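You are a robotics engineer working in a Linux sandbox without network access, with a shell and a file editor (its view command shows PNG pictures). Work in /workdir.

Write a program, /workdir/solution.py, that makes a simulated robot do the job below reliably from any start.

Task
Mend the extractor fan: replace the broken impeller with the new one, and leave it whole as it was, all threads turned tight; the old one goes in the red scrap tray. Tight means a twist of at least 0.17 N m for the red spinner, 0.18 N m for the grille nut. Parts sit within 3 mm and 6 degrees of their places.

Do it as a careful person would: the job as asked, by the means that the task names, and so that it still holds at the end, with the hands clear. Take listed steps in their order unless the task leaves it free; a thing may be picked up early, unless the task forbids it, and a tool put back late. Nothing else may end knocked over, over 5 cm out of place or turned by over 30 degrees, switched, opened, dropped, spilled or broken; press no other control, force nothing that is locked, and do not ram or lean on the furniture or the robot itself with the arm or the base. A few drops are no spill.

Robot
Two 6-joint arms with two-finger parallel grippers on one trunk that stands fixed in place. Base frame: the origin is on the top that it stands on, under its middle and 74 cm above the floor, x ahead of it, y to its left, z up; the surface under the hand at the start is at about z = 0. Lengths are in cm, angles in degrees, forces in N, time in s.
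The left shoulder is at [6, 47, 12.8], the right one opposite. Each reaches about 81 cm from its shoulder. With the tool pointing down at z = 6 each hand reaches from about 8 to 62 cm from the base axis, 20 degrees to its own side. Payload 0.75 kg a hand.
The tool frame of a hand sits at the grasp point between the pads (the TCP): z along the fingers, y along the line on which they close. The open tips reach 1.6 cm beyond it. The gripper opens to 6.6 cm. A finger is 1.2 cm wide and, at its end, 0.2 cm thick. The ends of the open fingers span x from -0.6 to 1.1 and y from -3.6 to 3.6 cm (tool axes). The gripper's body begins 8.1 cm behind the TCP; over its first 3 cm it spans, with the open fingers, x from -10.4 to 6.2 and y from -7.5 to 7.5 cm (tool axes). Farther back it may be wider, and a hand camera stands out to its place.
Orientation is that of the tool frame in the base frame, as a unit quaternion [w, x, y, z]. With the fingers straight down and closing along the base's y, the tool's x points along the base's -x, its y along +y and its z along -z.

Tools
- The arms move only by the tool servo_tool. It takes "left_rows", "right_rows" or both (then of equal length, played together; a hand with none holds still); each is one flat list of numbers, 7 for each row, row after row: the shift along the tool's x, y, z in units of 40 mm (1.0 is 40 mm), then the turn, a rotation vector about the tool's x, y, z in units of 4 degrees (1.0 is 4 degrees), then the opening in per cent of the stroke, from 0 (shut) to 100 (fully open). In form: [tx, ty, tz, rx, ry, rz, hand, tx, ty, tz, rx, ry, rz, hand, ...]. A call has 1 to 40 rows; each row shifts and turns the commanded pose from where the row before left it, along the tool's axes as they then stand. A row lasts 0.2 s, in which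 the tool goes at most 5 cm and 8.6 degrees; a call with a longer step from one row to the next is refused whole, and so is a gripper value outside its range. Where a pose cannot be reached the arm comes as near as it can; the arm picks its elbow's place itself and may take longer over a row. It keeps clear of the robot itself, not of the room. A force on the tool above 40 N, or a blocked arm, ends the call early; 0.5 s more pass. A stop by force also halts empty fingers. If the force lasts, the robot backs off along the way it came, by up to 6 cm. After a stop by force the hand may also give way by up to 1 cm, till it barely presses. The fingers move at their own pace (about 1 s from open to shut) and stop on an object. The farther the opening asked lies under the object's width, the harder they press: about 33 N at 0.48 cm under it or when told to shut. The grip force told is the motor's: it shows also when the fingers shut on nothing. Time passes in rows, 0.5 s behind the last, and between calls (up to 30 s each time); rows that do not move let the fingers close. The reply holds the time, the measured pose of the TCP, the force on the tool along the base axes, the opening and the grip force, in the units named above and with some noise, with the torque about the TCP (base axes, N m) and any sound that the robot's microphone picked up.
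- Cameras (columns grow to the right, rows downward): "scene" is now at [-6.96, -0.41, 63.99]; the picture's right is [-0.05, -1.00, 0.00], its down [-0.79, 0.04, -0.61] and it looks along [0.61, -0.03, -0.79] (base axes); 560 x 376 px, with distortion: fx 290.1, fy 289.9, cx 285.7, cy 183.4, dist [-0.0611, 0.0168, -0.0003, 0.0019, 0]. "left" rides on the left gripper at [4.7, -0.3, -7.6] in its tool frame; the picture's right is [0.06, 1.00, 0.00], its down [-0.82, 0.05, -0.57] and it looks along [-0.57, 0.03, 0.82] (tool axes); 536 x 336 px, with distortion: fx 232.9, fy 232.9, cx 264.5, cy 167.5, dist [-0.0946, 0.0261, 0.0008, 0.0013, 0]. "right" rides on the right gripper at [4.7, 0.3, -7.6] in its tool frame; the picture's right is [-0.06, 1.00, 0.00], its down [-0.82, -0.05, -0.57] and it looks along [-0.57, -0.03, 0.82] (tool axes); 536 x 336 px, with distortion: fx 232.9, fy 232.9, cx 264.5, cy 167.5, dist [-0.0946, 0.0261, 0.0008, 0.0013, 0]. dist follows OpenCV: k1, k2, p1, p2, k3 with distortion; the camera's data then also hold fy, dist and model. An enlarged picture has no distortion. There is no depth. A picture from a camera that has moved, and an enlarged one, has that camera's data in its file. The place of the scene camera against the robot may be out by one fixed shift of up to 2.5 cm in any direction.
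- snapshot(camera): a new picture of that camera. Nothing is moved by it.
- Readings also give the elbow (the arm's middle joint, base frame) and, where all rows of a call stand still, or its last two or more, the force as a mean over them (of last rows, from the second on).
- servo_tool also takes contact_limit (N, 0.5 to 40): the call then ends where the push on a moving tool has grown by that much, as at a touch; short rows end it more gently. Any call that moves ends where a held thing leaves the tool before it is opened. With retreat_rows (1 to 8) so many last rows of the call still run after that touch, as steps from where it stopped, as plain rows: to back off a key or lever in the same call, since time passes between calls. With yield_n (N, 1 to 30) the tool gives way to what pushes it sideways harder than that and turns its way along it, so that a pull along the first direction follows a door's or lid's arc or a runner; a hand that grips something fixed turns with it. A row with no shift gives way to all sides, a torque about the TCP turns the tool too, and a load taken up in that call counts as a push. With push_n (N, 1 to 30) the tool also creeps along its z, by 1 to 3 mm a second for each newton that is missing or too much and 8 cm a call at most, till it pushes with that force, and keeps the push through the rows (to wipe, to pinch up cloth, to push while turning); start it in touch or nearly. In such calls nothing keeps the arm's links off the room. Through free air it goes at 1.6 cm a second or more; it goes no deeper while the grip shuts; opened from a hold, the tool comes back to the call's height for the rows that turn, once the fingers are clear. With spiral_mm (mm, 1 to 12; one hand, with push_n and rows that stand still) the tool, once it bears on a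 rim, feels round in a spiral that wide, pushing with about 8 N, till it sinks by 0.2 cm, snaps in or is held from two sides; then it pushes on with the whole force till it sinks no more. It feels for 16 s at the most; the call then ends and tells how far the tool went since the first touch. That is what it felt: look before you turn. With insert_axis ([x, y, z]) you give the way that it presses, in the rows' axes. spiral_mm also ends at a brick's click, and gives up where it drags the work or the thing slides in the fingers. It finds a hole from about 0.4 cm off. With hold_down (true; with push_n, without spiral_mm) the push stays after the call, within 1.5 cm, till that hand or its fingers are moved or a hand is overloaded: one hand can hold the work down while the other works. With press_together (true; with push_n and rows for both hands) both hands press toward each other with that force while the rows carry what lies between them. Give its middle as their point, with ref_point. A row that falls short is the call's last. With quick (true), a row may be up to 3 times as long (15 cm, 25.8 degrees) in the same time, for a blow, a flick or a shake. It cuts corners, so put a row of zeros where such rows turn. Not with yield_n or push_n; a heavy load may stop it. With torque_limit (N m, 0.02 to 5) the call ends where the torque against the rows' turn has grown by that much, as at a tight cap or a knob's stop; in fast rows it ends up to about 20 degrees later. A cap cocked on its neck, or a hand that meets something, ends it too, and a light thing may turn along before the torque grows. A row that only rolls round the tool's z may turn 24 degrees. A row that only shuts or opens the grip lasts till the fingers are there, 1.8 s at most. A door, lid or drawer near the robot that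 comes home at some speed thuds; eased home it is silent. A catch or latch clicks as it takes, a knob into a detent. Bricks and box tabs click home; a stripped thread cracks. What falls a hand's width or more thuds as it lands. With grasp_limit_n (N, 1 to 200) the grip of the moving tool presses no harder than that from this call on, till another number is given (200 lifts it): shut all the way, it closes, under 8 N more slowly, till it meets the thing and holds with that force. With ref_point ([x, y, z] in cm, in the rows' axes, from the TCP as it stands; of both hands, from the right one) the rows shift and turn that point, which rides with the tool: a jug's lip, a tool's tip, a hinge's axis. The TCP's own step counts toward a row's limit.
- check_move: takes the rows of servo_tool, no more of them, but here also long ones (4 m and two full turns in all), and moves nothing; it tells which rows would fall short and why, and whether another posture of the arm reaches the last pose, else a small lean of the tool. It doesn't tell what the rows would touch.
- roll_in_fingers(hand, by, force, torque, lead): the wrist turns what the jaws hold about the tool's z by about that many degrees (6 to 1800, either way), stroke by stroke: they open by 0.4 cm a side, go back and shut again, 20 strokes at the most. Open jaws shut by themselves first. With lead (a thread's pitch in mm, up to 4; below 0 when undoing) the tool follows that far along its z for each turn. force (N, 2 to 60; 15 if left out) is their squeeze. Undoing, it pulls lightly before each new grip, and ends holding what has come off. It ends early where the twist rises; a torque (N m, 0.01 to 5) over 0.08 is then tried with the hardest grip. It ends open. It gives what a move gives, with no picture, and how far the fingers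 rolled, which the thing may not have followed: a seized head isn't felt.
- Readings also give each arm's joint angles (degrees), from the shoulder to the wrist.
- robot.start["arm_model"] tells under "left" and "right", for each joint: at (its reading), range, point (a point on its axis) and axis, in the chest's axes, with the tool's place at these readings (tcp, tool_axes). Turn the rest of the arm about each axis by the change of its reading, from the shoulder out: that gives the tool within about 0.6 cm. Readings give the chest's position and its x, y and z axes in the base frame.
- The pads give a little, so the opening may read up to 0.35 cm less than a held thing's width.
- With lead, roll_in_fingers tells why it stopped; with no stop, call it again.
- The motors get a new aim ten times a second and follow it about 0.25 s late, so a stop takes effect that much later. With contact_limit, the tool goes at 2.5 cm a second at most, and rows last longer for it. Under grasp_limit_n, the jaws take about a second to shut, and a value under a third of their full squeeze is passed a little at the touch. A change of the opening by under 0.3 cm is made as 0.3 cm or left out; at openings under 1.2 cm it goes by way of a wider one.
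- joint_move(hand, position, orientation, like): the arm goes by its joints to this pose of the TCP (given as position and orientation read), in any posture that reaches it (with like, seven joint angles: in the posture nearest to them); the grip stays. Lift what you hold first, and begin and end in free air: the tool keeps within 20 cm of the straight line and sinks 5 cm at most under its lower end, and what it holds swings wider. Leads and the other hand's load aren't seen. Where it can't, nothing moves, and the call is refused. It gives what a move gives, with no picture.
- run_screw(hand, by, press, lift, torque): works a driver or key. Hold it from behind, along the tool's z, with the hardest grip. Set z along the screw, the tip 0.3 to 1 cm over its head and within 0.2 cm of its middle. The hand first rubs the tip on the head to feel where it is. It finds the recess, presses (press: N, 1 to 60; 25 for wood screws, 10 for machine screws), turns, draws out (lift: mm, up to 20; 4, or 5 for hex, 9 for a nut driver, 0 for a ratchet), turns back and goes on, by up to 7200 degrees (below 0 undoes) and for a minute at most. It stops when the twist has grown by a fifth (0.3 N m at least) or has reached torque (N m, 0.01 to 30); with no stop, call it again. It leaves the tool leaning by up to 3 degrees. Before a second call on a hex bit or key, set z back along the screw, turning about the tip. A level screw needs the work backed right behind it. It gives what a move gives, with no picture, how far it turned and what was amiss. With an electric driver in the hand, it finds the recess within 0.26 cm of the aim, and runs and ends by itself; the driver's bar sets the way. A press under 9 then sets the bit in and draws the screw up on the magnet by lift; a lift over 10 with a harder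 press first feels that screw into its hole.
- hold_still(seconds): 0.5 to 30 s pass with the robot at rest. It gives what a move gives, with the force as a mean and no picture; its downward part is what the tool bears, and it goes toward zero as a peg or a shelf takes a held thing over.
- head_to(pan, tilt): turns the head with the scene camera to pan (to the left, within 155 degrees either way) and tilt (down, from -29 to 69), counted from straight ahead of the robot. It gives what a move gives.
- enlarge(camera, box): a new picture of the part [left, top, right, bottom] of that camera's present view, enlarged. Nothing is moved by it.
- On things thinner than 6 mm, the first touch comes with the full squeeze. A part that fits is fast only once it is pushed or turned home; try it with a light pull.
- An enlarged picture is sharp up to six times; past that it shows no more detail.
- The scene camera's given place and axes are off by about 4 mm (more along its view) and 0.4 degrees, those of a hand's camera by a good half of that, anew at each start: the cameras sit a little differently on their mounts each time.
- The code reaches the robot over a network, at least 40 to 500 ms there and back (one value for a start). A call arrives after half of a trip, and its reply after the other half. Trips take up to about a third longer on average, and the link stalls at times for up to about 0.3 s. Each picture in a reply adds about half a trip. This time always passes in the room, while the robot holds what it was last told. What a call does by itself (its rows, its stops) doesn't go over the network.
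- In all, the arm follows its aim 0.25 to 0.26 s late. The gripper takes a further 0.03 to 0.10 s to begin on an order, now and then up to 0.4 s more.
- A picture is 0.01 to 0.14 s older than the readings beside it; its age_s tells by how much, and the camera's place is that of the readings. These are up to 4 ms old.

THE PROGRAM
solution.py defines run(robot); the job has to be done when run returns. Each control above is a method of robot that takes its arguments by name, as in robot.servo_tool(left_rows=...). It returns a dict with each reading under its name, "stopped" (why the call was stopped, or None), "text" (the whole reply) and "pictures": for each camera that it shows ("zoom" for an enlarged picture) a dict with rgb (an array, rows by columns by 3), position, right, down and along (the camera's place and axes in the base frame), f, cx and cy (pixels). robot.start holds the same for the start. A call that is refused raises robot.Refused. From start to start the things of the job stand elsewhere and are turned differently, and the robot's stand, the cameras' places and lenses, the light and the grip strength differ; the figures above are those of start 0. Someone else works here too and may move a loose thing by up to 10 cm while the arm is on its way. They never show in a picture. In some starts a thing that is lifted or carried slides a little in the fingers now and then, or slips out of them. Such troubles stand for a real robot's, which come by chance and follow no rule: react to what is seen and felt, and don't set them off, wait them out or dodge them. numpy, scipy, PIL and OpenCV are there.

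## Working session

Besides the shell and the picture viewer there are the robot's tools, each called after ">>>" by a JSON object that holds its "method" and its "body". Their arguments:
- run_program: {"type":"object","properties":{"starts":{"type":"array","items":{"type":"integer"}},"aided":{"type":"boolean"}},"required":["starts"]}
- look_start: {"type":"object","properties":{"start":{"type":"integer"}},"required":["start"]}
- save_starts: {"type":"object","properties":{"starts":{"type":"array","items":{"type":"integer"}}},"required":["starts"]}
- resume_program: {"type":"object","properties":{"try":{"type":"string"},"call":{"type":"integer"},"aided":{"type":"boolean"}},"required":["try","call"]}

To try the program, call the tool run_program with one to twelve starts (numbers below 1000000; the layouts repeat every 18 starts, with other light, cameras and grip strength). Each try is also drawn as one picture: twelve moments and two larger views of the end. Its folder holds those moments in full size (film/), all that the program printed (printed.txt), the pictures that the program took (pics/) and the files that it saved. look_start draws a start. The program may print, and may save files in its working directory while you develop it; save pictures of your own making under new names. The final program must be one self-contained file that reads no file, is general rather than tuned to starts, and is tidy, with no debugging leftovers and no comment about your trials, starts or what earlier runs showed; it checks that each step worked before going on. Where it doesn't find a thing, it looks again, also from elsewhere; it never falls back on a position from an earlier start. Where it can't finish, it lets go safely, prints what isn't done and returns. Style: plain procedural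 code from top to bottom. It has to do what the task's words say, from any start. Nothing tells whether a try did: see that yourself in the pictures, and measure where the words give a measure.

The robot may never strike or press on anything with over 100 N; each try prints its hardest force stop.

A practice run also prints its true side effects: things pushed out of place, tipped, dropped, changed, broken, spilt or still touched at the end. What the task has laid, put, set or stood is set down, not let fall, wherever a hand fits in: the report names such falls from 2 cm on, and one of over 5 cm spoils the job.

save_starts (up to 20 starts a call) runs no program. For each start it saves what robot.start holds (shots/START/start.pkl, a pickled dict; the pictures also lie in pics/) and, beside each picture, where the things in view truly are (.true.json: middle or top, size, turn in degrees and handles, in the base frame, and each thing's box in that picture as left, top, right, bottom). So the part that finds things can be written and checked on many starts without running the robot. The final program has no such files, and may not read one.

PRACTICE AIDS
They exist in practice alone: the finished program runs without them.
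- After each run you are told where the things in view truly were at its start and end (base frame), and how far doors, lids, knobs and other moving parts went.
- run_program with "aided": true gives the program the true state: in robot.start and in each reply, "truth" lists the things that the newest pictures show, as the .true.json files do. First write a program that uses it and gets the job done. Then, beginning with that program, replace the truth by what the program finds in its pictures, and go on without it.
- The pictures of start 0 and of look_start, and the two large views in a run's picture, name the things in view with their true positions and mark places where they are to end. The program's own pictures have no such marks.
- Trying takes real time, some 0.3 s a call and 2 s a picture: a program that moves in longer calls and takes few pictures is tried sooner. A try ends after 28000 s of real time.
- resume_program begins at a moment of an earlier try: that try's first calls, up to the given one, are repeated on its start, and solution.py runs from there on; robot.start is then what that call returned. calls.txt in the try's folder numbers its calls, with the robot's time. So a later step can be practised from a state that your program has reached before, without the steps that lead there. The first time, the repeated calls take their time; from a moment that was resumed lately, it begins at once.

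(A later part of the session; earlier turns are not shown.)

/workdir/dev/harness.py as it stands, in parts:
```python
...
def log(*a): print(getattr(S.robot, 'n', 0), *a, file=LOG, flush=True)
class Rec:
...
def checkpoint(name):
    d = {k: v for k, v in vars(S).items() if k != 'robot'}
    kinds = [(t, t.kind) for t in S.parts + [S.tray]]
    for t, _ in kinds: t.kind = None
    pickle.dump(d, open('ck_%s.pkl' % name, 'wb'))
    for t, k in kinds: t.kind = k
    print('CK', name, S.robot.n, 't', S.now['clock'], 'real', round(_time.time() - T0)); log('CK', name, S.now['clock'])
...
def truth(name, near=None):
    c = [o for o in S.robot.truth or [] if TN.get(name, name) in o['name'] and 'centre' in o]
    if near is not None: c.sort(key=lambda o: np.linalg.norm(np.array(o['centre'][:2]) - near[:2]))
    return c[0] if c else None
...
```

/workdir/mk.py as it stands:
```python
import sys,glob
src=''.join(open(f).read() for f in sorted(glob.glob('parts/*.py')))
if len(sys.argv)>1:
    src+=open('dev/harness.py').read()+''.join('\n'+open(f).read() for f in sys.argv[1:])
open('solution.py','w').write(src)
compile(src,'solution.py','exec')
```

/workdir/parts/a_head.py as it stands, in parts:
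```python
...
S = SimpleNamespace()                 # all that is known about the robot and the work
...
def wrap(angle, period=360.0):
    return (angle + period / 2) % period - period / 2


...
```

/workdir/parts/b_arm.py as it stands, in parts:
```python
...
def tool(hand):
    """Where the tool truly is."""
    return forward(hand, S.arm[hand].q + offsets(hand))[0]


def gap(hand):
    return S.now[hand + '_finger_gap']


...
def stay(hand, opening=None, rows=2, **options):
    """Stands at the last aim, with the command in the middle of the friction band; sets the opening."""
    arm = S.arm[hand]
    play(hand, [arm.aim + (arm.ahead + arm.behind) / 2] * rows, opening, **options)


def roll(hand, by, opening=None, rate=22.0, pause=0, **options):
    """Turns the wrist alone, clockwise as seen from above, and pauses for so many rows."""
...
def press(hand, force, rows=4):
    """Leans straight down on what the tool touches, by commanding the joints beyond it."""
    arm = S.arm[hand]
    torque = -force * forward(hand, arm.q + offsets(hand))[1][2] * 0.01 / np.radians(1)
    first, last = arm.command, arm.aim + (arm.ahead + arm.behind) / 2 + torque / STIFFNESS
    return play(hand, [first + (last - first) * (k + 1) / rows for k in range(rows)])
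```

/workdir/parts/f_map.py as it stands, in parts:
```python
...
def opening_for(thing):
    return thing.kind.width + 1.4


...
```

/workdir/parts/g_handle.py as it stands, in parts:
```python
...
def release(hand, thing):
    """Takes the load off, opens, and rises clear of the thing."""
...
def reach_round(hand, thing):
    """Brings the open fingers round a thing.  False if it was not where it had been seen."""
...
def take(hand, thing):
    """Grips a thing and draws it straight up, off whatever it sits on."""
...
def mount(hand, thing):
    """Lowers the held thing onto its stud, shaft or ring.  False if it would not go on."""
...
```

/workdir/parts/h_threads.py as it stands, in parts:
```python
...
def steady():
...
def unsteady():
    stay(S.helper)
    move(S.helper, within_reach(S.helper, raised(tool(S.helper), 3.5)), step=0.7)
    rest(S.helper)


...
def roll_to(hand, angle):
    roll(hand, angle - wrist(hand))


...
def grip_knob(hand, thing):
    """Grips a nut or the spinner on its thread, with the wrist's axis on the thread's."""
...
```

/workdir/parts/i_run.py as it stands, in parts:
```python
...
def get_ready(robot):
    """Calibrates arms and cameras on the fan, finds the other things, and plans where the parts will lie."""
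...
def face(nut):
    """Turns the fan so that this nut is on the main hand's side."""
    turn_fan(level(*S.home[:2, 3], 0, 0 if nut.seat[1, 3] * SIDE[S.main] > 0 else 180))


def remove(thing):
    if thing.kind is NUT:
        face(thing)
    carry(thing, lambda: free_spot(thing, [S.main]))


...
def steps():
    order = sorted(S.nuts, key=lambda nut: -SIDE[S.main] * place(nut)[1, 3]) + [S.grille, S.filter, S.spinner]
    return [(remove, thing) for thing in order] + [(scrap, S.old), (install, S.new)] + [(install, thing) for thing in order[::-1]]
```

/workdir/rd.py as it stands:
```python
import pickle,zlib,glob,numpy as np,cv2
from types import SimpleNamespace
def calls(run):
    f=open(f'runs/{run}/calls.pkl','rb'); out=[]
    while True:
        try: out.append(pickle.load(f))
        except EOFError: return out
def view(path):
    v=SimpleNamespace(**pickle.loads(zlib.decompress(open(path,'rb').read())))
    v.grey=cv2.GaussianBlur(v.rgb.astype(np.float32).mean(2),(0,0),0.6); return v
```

View /workdir/tmp/a.png

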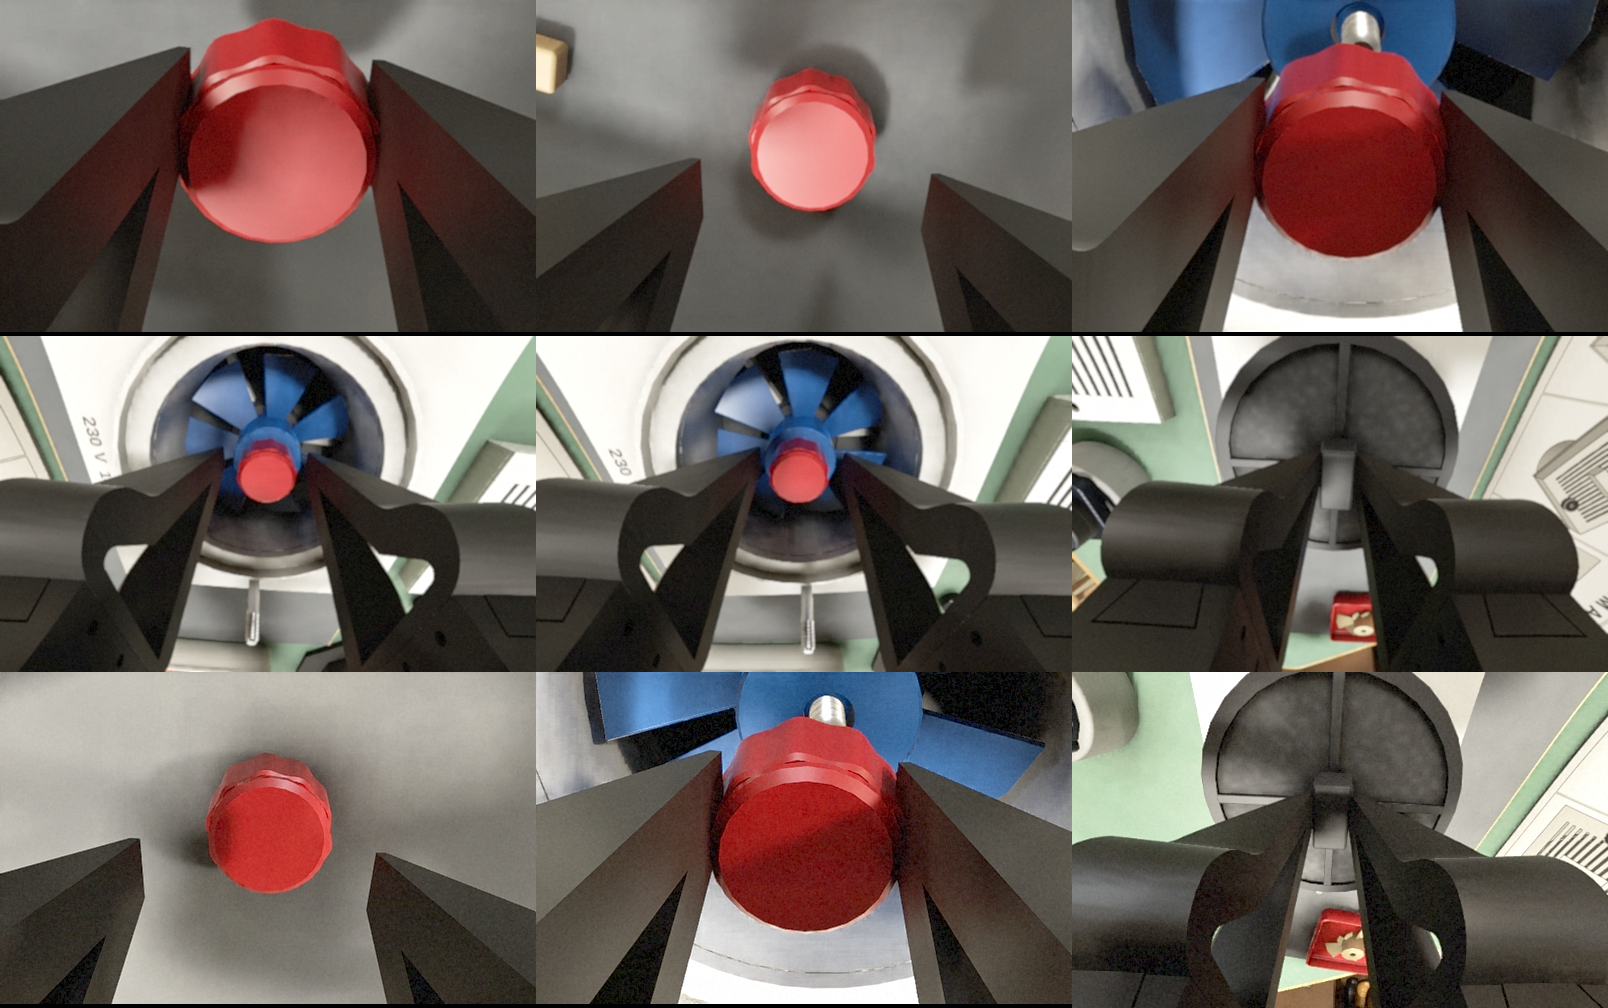

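```bash
cd /workdir && cat > tmp/tq.py <<'E'
import sys; sys.path.insert(0,'/workdir')
from rd import *
def show(run,a,b,name):
    print(run,name); row=[]
    for n,f,k,r in calls(run):
        if a<=n<=b and 'left_rows' in k:
            p=np.array(r['left_position']); c=sorted([o for o in r['truth'] if name in o['name'] and 'centre' in o],key=lambda o:np.linalg.norm(np.array(o['centre'][:2])-p[:2]))
            h=[o for o in r['truth'] if 'housing' in o['name']]
            row.append('%d q%.0f k%.0f f%.0f M%.2f g%.2f G%.0f'%(n,r['left_joint angles'][6],c[0]['yaw'] if c else 999,h[0]['yaw'],r['left_moment'][2],r['left_finger_gap'],r['left_gripper_force']))
    for i in range(0,len(row),4): print(' | '.join(row[i:i+4]))
if __name__=='__main__':
    show('020_start0',1076,1170,'nut'); show('020_start7',544,593,'spinner')
E
python3 tmp/tq.py
```

```text
020_start0 nut
1076 q155 k-135 f-90 M0.03 g2.37 G33 | 1077 q142 k-154 f-97 M-0.19 g2.32 G33 | 1078 q142 k-154 f-97 M-0.05 g3.82 G0 | 1079 q160 k-154 f-97 M-0.07 g3.82 G0
1088 q157 k-154 f-97 M0.06 g3.82 G0 | 1089 q153 k-154 f-97 M0.07 g3.82 G0 | 1090 q149 k-154 f-97 M0.09 g3.82 G0 | 1091 q145 k-153 f-97 M0.07 g3.82 G0
1093 q145 k-153 f-97 M0.04 g3.82 G0 | 1094 q145 k-153 f-97 M-0.04 g3.82 G0 | 1095 q145 k-154 f-97 M-0.06 g2.30 G33 | 1096 q141 k-157 f-97 M0.14 g2.30 G33
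1097 q137 k-161 f-97 M0.14 g2.30 G33 | 1098 q134 k-165 f-97 M0.16 g2.30 G33 | 1099 q130 k-168 f-97 M0.15 g2.30 G33 | 1100 q125 k-173 f-97 M0.19 g2.30 G33
1101 q122 k-177 f-97 M0.19 g2.30 G33 | 1102 q118 k179 f-97 M0.21 g2.30 G33 | 1103 q114 k176 f-97 M0.14 g2.30 G33 | 1104 q110 k172 f-97 M0.19 g2.30 G33
1105 q106 k168 f-98 M0.19 g2.30 G33 | 1106 q102 k164 f-98 M0.22 g2.30 G32 | 1107 q98 k160 f-98 M0.23 g2.30 G33 | 1108 q94 k156 f-98 M0.20 g2.30 G33
1109 q90 k153 f-98 M0.19 g2.30 G32 | 1110 q86 k148 f-98 M0.23 g2.30 G33 | 1111 q82 k145 f-99 M0.22 g2.30 G32 | 1112 q78 k141 f-99 M0.20 g2.31 G33
1113 q74 k138 f-99 M0.23 g2.31 G33 | 1114 q70 k134 f-99 M0.31 g2.31 G33 | 1115 q65 k130 f-99 M0.18 g2.31 G33 | 1116 q62 k127 f-99 M0.25 g2.31 G33
1117 q58 k123 f-100 M0.20 g2.31 G33 | 1118 q57 k123 f-100 M0.09 g3.81 G0 | 1119 q160 k123 f-100 M-0.06 g3.81 G0 | 1120 q157 k123 f-100 M0.08 g3.81 G0
1121 q153 k123 f-100 M0.07 g3.81 G0 | 1122 q149 k123 f-100 M0.05 g3.81 G0 | 1123 q144 k123 f-100 M0.04 g3.81 G0 | 1125 q144 k123 f-100 M0.03 g3.81 G0
1126 q144 k123 f-100 M-0.08 g3.81 G0 | 1127 q145 k123 f-100 M-0.09 g3.81 G0 | 1128 q145 k123 f-99 M0.06 g2.37 G33 | 1129 q142 k120 f-100 M0.36 g2.37 G33
1130 q140 k119 f-100 M0.23 g2.37 G33 | 1131 q137 k115 f-100 M0.26 g2.37 G33 | 1132 q132 k111 f-100 M0.27 g2.37 G34 | 1133 q128 k108 f-100 M0.25 g2.37 G33
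1134 q124 k104 f-100 M0.29 g2.37 G33 | 1135 q120 k100 f-101 M0.30 g2.37 G33 | 1136 q117 k97 f-101 M0.28 g2.38 G33 | 1137 q112 k94 f-101 M0.32 g2.39 G34
1138 q109 k92 f-101 M0.31 g2.39 G33 | 1139 q104 k90 f-101 M0.37 g2.42 G33 | 1140 q103 k89 f-101 M0.29 g2.42 G33 | 1141 q100 k87 f-102 M0.35 g2.42 G33
1142 q95 k85 f-102 M0.22 g2.44 G32 | 1143 q91 k83 f-102 M0.10 g2.42 G33 | 1144 q87 k81 f-102 M0.31 g2.41 G33 | 1145 q84 k78 f-102 M0.27 g2.39 G33
1146 q80 k76 f-102 M0.25 g2.37 G33 | 1147 q76 k76 f-103 M0.21 g2.32 G33 | 1148 q72 k75 f-103 M0.29 g2.28 G34 | 1149 q67 k74 f-104 M0.28 g2.25 G34
1150 q63 k73 f-104 M0.27 g2.24 G33 | 1151 q60 k71 f-105 M0.33 g2.24 G33 | 1152 q55 k70 f-105 M0.20 g2.21 G33 | 1153 q55 k70 f-105 M0.05 g3.81 G0
1154 q160 k73 f-102 M-0.23 g3.84 G1 | 1155 q157 k74 f-102 M0.05 g3.81 G0 | 1156 q153 k74 f-102 M0.05 g3.81 G0 | 1157 q149 k74 f-102 M0.06 g3.81 G0
1158 q145 k74 f-102 M0.01 g3.81 G0 | 1160 q144 k74 f-102 M0.03 g3.82 G0 | 1161 q144 k74 f-102 M0.06 g3.81 G0 | 1162 q144 k74 f-102 M-0.05 g3.81 G0
1163 q144 k74 f-102 M0.07 g3.81 G0 | 1164 q144 k73 f-102 M0.02 g2.31 G33 | 1165 q141 k72 f-102 M0.34 g2.31 G33 | 1166 q140 k71 f-103 M0.36 g2.31 G33
1167 q140 k71 f-103 M0.10 g3.81 G0
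020_start7 spinner
544 q154 k0 f90 M0.01 g2.26 G33 | 545 q154 k0 f90 M-0.03 g2.26 G33 | 546 q8 k-146 f90 M-0.19 g2.26 G33 | 547 q8 k-146 f90 M-0.08 g3.59 G0
548 q160 k-146 f90 M-0.05 g3.59 G0 | 549 q157 k-146 f90 M0.11 g3.59 G0 | 550 q153 k-146 f90 M0.10 g3.59 G0 | 551 q149 k-146 f90 M0.09 g3.59 G0
552 q145 k-146 f90 M0.04 g3.59 G0 | 554 q145 k-146 f90 M-0.06 g3.59 G0 | 555 q145 k-146 f90 M-0.06 g2.26 G32 | 556 q145 k-146 f90 M0.07 g2.26 G33
557 q142 k-149 f90 M0.22 g2.26 G33 | 558 q138 k-153 f90 M0.24 g2.26 G33 | 559 q134 k-157 f90 M0.27 g2.26 G33 | 560 q130 k-160 f90 M0.38 g2.26 G33
561 q129 k-161 f90 M0.32 g2.26 G33 | 562 q125 k-162 f90 M0.37 g2.26 G33 | 563 q121 k-163 f90 M0.35 g2.26 G33 | 564 q117 k-163 f90 M0.18 g2.26 G33
565 q113 k-163 f90 M0.12 g2.22 G33 | 566 q109 k-163 f90 M0.19 g2.18 G33 | 567 q105 k-163 f90 M0.15 g2.15 G32 | 568 q101 k-167 f90 M0.16 g2.15 G33
569 q97 k-170 f90 M0.25 g2.15 G33 | 570 q93 k-174 f90 M0.21 g2.15 G33 | 571 q89 k-177 f90 M0.18 g2.11 G32 | 572 q85 k180 f90 M0.21 g2.11 G34
573 q81 k176 f90 M0.24 g2.11 G33 | 574 q77 k172 f90 M0.26 g2.11 G33 | 575 q73 k169 f90 M0.28 g2.11 G33 | 576 q69 k165 f90 M0.29 g2.11 G33
577 q65 k161 f90 M0.30 g2.11 G33 | 578 q61 k157 f90 M0.38 g2.11 G34 | 579 q60 k156 f90 M0.32 g2.11 G33 | 580 q56 k153 f90 M0.37 g2.11 G33
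581 q55 k152 f90 M-0.01 g3.63 G0 | 582 q160 k152 f90 M-0.10 g3.63 G0 | 583 q157 k152 f90 M0.04 g3.63 G0 | 584 q153 k152 f90 M0.09 g3.63 G0
585 q149 k152 f90 M0.04 g3.63 G0 | 586 q145 k152 f90 M0.03 g3.63 G0 | 588 q145 k152 f90 M-0.06 g3.63 G0 | 589 q145 k152 f90 M-0.02 g2.15 G33
590 q145 k152 f90 M0.08 g2.11 G33 | 591 q142 k152 f90 M0.50 g2.15 G33 | 592 q142 k152 f90 M0.56 g2.15 G33 | 593 q141 k152 f90 M0.06 g3.63 G0
```

```bash
cd /workdir && cat > tmp/tq.py <<'E'
import sys; sys.path.insert(0,'/workdir')
from rd import *
def show(run,a,b,name,grip=True):
    print(run,name); row=[]
    for n,f,k,r in calls(run):
        if a<=n<=b and 'left_rows' in k and (r['left_gripper_force']>10 or not grip):
            p=np.array(r['left_position']); c=sorted([o for o in r['truth'] if name in o['name'] and 'centre' in o],key=lambda o:np.linalg.norm(np.array(o['centre'][:2])-p[:2]))
            h=[o for o in r['truth'] if 'housing' in o['name']]
            row.append('%d q%.0f k%.0f f%.0f M%.2f g%.2f z%.2f F%.0f'%(n,r['left_joint angles'][6],c[0]['yaw'] if c else 999,h[0]['yaw'],r['left_moment'][2],r['left_finger_gap'],p[2],r['left_wrist_force'][2]))
    for i in range(0,len(row),4): print(' | '.join(row[i:i+4]))
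if __name__=='__main__':
    show(sys.argv[1],int(sys.argv[2]),int(sys.argv[3]),sys.argv[4])
E
python3 tmp/tq.py 020_start7 515 593 spinner; python3 tmp/tq.py 020_start14 490 543 spinner; python3 tmp/tq.py 020_start1 485 551 spinner; python3 tmp/tq.py 020_start0 570 615 spinner; python3 tmp/tq.py 020_start7 305 316 spinner
```

```text
020_start7 spinner
516 q154 k-147 f91 M0.08 g2.18 z7.55 F1 | 517 q154 k-148 f91 M0.07 g2.18 z7.55 F14 | 518 q-155 k-97 f91 M0.10 g2.18 z7.46 F10 | 526 q154 k-98 f91 M0.00 g2.22 z7.44 F-0
527 q154 k-98 f91 M0.03 g2.22 z7.45 F14 | 528 q-156 k-48 f91 M0.06 g2.22 z7.33 F12 | 534 q154 k-49 f90 M-0.01 g2.26 z7.33 F0 | 535 q154 k-50 f90 M0.04 g2.22 z7.34 F14
536 q-156 k0 f90 M0.04 g2.22 z7.22 F10 | 544 q154 k0 f90 M0.01 g2.26 z7.09 F-1 | 545 q154 k0 f90 M-0.03 g2.26 z7.10 F12 | 546 q8 k-146 f90 M-0.19 g2.26 z7.00 F0
555 q145 k-146 f90 M-0.06 g2.26 z7.02 F3 | 556 q145 k-146 f90 M0.07 g2.26 z7.03 F13 | 557 q142 k-149 f90 M0.22 g2.26 z7.03 F11 | 558 q138 k-153 f90 M0.24 g2.26 z7.03 F16
559 q134 k-157 f90 M0.27 g2.26 z7.02 F14 | 560 q130 k-160 f90 M0.38 g2.26 z7.02 F14 | 561 q129 k-161 f90 M0.32 g2.26 z7.02 F14 | 562 q125 k-162 f90 M0.37 g2.26 z6.99 F14
563 q121 k-163 f90 M0.35 g2.26 z6.94 F11 | 564 q117 k-163 f90 M0.18 g2.26 z6.91 F11 | 565 q113 k-163 f90 M0.12 g2.22 z6.87 F10 | 566 q109 k-163 f90 M0.19 g2.18 z6.86 F12
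567 q105 k-163 f90 M0.15 g2.15 z6.83 F13 | 568 q101 k-167 f90 M0.16 g2.15 z6.83 F11 | 569 q97 k-170 f90 M0.25 g2.15 z6.83 F10 | 570 q93 k-174 f90 M0.21 g2.15 z6.83 F10
571 q89 k-177 f90 M0.18 g2.11 z6.83 F12 | 572 q85 k180 f90 M0.21 g2.11 z6.83 F12 | 573 q81 k176 f90 M0.24 g2.11 z6.85 F11 | 574 q77 k172 f90 M0.26 g2.11 z6.85 F12
575 q73 k169 f90 M0.28 g2.11 z6.85 F13 | 576 q69 k165 f90 M0.29 g2.11 z6.85 F12 | 577 q65 k161 f90 M0.30 g2.11 z6.84 F11 | 578 q61 k157 f90 M0.38 g2.11 z6.84 F11
579 q60 k156 f90 M0.32 g2.11 z6.84 F12 | 580 q56 k153 f90 M0.37 g2.11 z6.84 F12 | 589 q145 k152 f90 M-0.02 g2.15 z7.12 F1 | 590 q145 k152 f90 M0.08 g2.11 z7.11 F12
591 q142 k152 f90 M0.50 g2.15 z7.08 F12 | 592 q142 k152 f90 M0.56 g2.15 z7.07 F11
020_start14 spinner
493 q154 k-159 f101 M0.02 g2.15 z7.82 F0 | 494 q154 k-159 f101 M-0.01 g2.15 z7.81 F10 | 495 q-155 k-109 f101 M0.08 g2.15 z7.71 F7 | 501 q155 k-109 f101 M0.03 g2.24 z7.90 F0
502 q155 k-110 f101 M-0.01 g2.24 z7.88 F11 | 503 q-155 k-60 f101 M0.10 g2.21 z7.80 F8 | 508 q154 k-61 f100 M0.04 g2.28 z7.70 F0 | 509 q154 k-61 f100 M0.06 g2.28 z7.68 F10
510 q-156 k-12 f100 M0.04 g2.24 z7.59 F8 | 518 q155 k-11 f100 M0.07 g2.28 z7.68 F-0 | 519 q155 k-12 f100 M-0.01 g2.28 z7.66 F10 | 520 q5 k-161 f100 M-0.22 g2.28 z7.60 F2
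532 q145 k-161 f100 M-0.10 g2.24 z7.66 F-0 | 533 q145 k-162 f100 M0.00 g2.24 z7.64 F15 | 534 q142 k-165 f100 M0.22 g2.24 z7.64 F13 | 535 q138 k-169 f100 M0.23 g2.24 z7.64 F14
536 q134 k-173 f100 M0.31 g2.24 z7.61 F14 | 537 q130 k-176 f100 M0.33 g2.24 z7.61 F10 | 538 q126 k-179 f100 M0.38 g2.24 z7.61 F11 | 539 q125 k-180 f100 M0.45 g2.24 z7.60 F13
020_start1 spinner
502 q154 k-149 f126 M-0.02 g2.19 z8.16 F0 | 503 q154 k-149 f126 M-0.03 g2.19 z8.12 F13 | 504 q-155 k-99 f126 M0.05 g2.19 z8.06 F10 | 509 q155 k-99 f125 M-0.02 g2.24 z8.17 F0
510 q155 k-100 f125 M-0.02 g2.21 z8.13 F12 | 511 q-155 k-50 f125 M0.09 g2.21 z8.01 F9 | 518 q154 k-51 f125 M-0.02 g2.27 z8.08 F0 | 519 q154 k-51 f125 M-0.04 g2.27 z8.06 F13
520 q-155 k-1 f125 M0.11 g2.27 z7.95 F9 | 525 q154 k-1 f125 M-0.02 g2.27 z7.87 F-1 | 526 q155 k-1 f125 M-0.11 g2.27 z7.84 F8 | 527 q-11 k-167 f125 M-0.20 g2.27 z7.79 F1
538 q145 k-167 f125 M-0.03 g2.16 z7.98 F4 | 539 q145 k-167 f125 M0.00 g2.16 z7.95 F15 | 540 q142 k-170 f125 M0.24 g2.16 z7.95 F9 | 541 q138 k-173 f125 M0.26 g2.16 z7.95 F11
542 q134 k-177 f125 M0.33 g2.16 z7.94 F10 | 543 q130 k-179 f125 M0.30 g2.16 z7.93 F10 | 544 q126 k179 f125 M0.35 g2.16 z7.91 F10 | 545 q122 k177 f125 M0.35 g2.19 z7.90 F14
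546 q118 k175 f125 M0.42 g2.19 z7.87 F12 | 547 q117 k175 f125 M0.36 g2.21 z7.87 F14
020_start0 spinner
573 q154 k-96 f95 M0.02 g2.18 z7.76 F0 | 574 q154 k-96 f95 M-0.01 g2.18 z7.74 F13 | 575 q-155 k-48 f95 M0.07 g2.14 z7.58 F9 | 581 q154 k-49 f95 M0.06 g2.21 z7.69 F0
582 q154 k-49 f95 M0.01 g2.21 z7.67 F15 | 583 q-156 k0 f95 M0.09 g2.18 z7.54 F11 | 591 q154 k-1 f95 M-0.01 g2.24 z7.53 F1 | 592 q154 k-1 f95 M0.04 g2.23 z7.51 F10
593 q-7 k-169 f95 M-0.20 g2.16 z7.44 F3 | 604 q145 k-169 f96 M-0.10 g2.21 z7.40 F0 | 605 q145 k-169 f96 M0.01 g2.21 z7.37 F10 | 606 q142 k-169 f96 M0.11 g2.17 z7.35 F14
607 q138 k-169 f95 M0.16 g2.14 z7.32 F13 | 608 q134 k-169 f95 M0.29 g2.11 z7.30 F11 | 609 q130 k-172 f95 M0.34 g2.11 z7.27 F14 | 610 q126 k-175 f95 M0.36 g2.11 z7.26 F11
611 q126 k-175 f95 M0.40 g2.13 z7.26 F10
020_start7 spinner
310 q65 k90 f90 M0.02 g2.26 z7.23 F-0 | 311 q65 k90 f90 M0.01 g2.26 z7.23 F16 | 312 q154 k179 f90 M-0.05 g2.26 z7.22 F16
```

```bash
cd /workdir
cat > dev/e9.py <<'E'
def sweep(hand, thing, steps, limit=0.55, tag=''):
    out = []
    for by in steps:
        roll(hand, by, rate=2.1, pause=2)
        o = truth(thing.name, tool(hand)[:3, 3]); h = truth('housing')
        out.append('%d:%.2f' % (wrap(o['yaw'] - h['yaw']) if o and h else 999, S.now[hand + '_moment'][2]))
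        if abs(S.now[hand + '_moment'][2]) > limit: break
    log('SWEEP', tag, 'gap', gap(hand), 'F', S.now[hand + '_wrist_force'][2], ' '.join(out))
    return abs(S.now[hand + '_moment'][2]) > limit
def run(robot):
    robot = Rec(robot)
    try:
        get_ready(robot); S.todo = [(s.__name__, t) for s, t in steps()]; S.k = 0; log('=====', 0, 'x')
        hand, nut = 'left', S.todo[0][1]
        face(nut); reach_round(hand, nut); roll_to(hand, -75); steady(); grip_knob(hand, nut)
        sweep(hand, nut, [-2] * 15 + [-4] * 13, tag='nut initial loosen')
        sweep(hand, nut, [4] * 13 + [2] * 15 + [3] * 12, 0.5, tag='nut retighten')
        stay(hand, opening_for(nut), 3); unsteady()
        take(hand, nut); mount(hand, nut); reach_round(hand, nut)
        for by in [310] * 6 + [250]:
            roll_to(hand, -155); grip_knob(hand, nut); press(hand, 3.0); roll(hand, by); stay(hand, opening_for(nut), 3); nut.rise = max(0, nut.rise - by / 3600)
        roll_to(hand, -160); steady()
        for k in range(4):
            roll_to(hand, -160); grip_knob(hand, nut)
            if sweep(hand, nut, [4] * 25, 0.5, tag='nut tighten'): break
            stay(hand, opening_for(nut), 3)
        for k in range(2):
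            stay(hand, opening_for(nut), 3); roll_to(hand, -60); grip_knob(hand, nut)
            sweep(hand, nut, [-4] * 24, tag='nut loosen')
        stay(hand, opening_for(nut), 3); unsteady(); release(hand, nut); nut.tight = False
        for name, thing in S.todo[:4]: remove(thing)
        S.k = 4; checkpoint('04')
        sp = S.spinner; reach_round(hand, sp)
        for force, moves in ((12, [-2] * 20), (12, [2] * 30), (6, [-2] * 30), (6, [2] * 30), (20, [-2] * 30), (20, [2] * 36)):
            roll_to(hand, -100); grip_knob(hand, sp); press(hand, force)
            sweep(hand, sp, moves, 0.55, tag='spinner press %d' % force); stay(hand, opening_for(sp), 3)
    except Exception:
        log(traceback.format_exc()); print(traceback.format_exc()[-500:])
E
python3 mk.py dev/e9.py
```

```text
(no output)
```

>>> {"method": "run_program", "body": {"starts": [7,2], "aided": true}}

```text
start 7: the program ran to its end; ended at 1552 s after 988 calls; force stops 0; side effects: none; picture: runs/021_start7/film.png
truly, at the start (base frame, cm): extractor fan housing middle [26.4, 9.6, 5.8], turned -116.0 degrees; new impeller middle [34.4, -10.3, 2.0], turned 156.0 degrees; dust filter middle [26.4, 9.6, 8.2], turned -116.0 degrees; fan grille middle [26.4, 9.6, 9.2], turned -116.0 degrees; grille nut middle [29.2, 15.4, 10.3], turned -116.0 degrees; grille nut middle [23.5, 3.9, 10.3], turned -116.0 degrees; red scrap tray top [33.5, -23.8, 1.1], turned -90.0 degrees; grey work board middle [27.5, 3.2, 0.8], turned -90.0 degrees; leaflet middle [52.5, 12.5, 13.3], turned -90.0 degrees; red scrap tray middle [33.5, -23.8, 1.8], turned -90.0 degrees; orange t-shirt middle [33.3, 53.4, 3.8], its own corners (two of the hem, then the upper outer ends)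 [[27.4, 52.8, 0.5], [31.7, 53.2, 0.5], [36.5, 43.3, 0.5], [28.8, 60.9, 0.7]], the middle of its top edge [42.1, 52.3, 0.5], 21% lying open; white laundry tray middle [33.0, 52.5, 2.3], turned -90.0 degrees
truly, at the end (base frame, cm): extractor fan housing middle [26.0, 10.1, 5.8], turned 94.0 degrees; new impeller middle [34.4, -10.3, 2.0], turned 156.0 degrees; dust filter middle [-2.1, 31.0, 1.0], turned 91.0 degrees; fan grille middle [3.0, 15.4, 2.0], turned 90.0 degrees; red spinner middle [26.0, 10.1, 6.2], turned 85.0 degrees; grille nut middle [9.4, 30.1, 0.7], turned 110.0 degrees; grille nut middle [5.7, 26.9, 0.7], turned 2.0 degrees; broken impeller middle [26.6, 10.1, 4.2], turned 91.0 degrees; red scrap tray top [33.4, -23.8, 1.1], turned -90.0 degrees; grey work board middle [27.4, 3.2, 0.8], turned -90.0 degrees; leaflet middle [52.5, 12.5, 13.3], turned -90.0 degrees; red scrap tray middle [33.4, -23.8, 1.8], turned -90.0 degrees; white laundry tray middle [33.0, 52.5, 2.3], turned -90.0 degrees; orange t-shirt middle [33.3, 53.4, 3.8], its own corners (two of the hem, then the upper outer ends) [[27.4, 52.8, 0.5], [31.7, 53.2, 0.5], [36.5, 43.3, 0.5], [28.8, 60.9, 0.7]], the middle of its top edge [42.1, 52.3, 0.5], 21% lying open
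CK 04 758 t 1257.0 real 2005

start 2: the program ran to its end; ended at 860 s after 566 calls; force stops 0; side effects: none; picture: runs/021_start2/film.png
truly, at the start (base frame, cm): extractor fan housing middle [33.9, 12.1, 5.8], turned -123.0 degrees; new impeller middle [34.8, -11.7, 2.0], turned 126.0 degrees; dust filter middle [33.9, 12.1, 8.2], turned -123.0 degrees; fan grille middle [33.9, 12.1, 9.2], turned -123.0 degrees; grille nut middle [37.4, 17.5, 10.3], turned -123.0 degrees; grille nut middle [30.5, 6.7, 10.3], turned -123.0 degrees; red scrap tray top [35.2, -30.3, 1.1], turned -92.0 degrees; grey work board middle [30.4, -3.1, 0.8], turned -92.0 degrees; red scrap tray middle [35.2, -30.3, 1.8], turned -92.0 degrees; leaflet middle [57.4, 7.1, 13.3], turned -90.0 degrees; orange t-shirt middle [38.3, 48.4, 3.8], its own corners (two of the hem, then the upper outer ends) [[32.4, 47.8, 0.5], [36.7, 48.2, 0.5], [41.5, 38.3, 0.5], [33.8, 55.9, 0.7]], the middle of its top edge [47.1, 47.3, 0.5], 21% lying open; white laundry tray middle [38.0, 47.5, 2.3], turned -90.0 degrees
truly, at the end (base frame, cm): extractor fan housing middle [28.1, 19.4, 5.7], turned -178.0 degrees; new impeller middle [34.8, -11.8, 2.0], turned 126.0 degrees; dust filter middle [28.1, 19.3, 8.1], turned -178.0 degrees; fan grille middle [28.1, 19.4, 9.2], turned -178.0 degrees; grille nut middle [34.5, 19.6, 10.3], turned -93.0 degrees; grille nut middle [21.7, 19.2, 10.3], turned -179.0 degrees; red scrap tray top [35.1, -30.4, 1.1], turned -92.0 degrees; red scrap tray middle [35.1, -30.4, 1.8], turned -92.0 degrees; grey work board middle [30.3, -3.2, 0.8], turned -92.0 degrees; leaflet middle [57.4, 7.1, 13.3], turned -90.0 degrees; orange t-shirt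 middle [38.3, 48.4, 3.8], its own corners (two of the hem, then the upper outer ends) [[32.4, 47.8, 0.5], [36.7, 48.2, 0.5], [41.5, 38.3, 0.5], [33.8, 55.9, 0.7]], the middle of its top edge [47.1, 47.3, 0.5], 21% lying open
ake(hand, thing):
           ~~~~^^^^^^^^^^^^^
  File "solution.py", line 1522, in g
    r = f(*a, **k)
  File "solution.py", line 1099, in take
    if not reach_round(hand, thing):
           ~~~~~~~~~~~^^^^^^^^^^^^^
  File "solution.py", line 1522, in g
    r = f(*a, **k)
  File "solution.py", line 1070, in reach_round
    find_fan(hand)
    ~~~~~~~~^^^^^^
  File "solution.py", line 951, in find_fan
    raise Trouble('the fan is not to be found')
<run_path>.Trouble: the fan is not to be found
```

```bash
cd /workdir && wc -l parts/*.py
```

```text
  108 parts/a_head.py
  217 parts/b_arm.py
  231 parts/c_vision.py
  128 parts/d_models.py
  111 parts/e_calib.py
  121 parts/f_map.py
  266 parts/g_handle.py
  166 parts/h_threads.py
   85 parts/i_run.py
   32 parts/z_main.py
 1465 total
```

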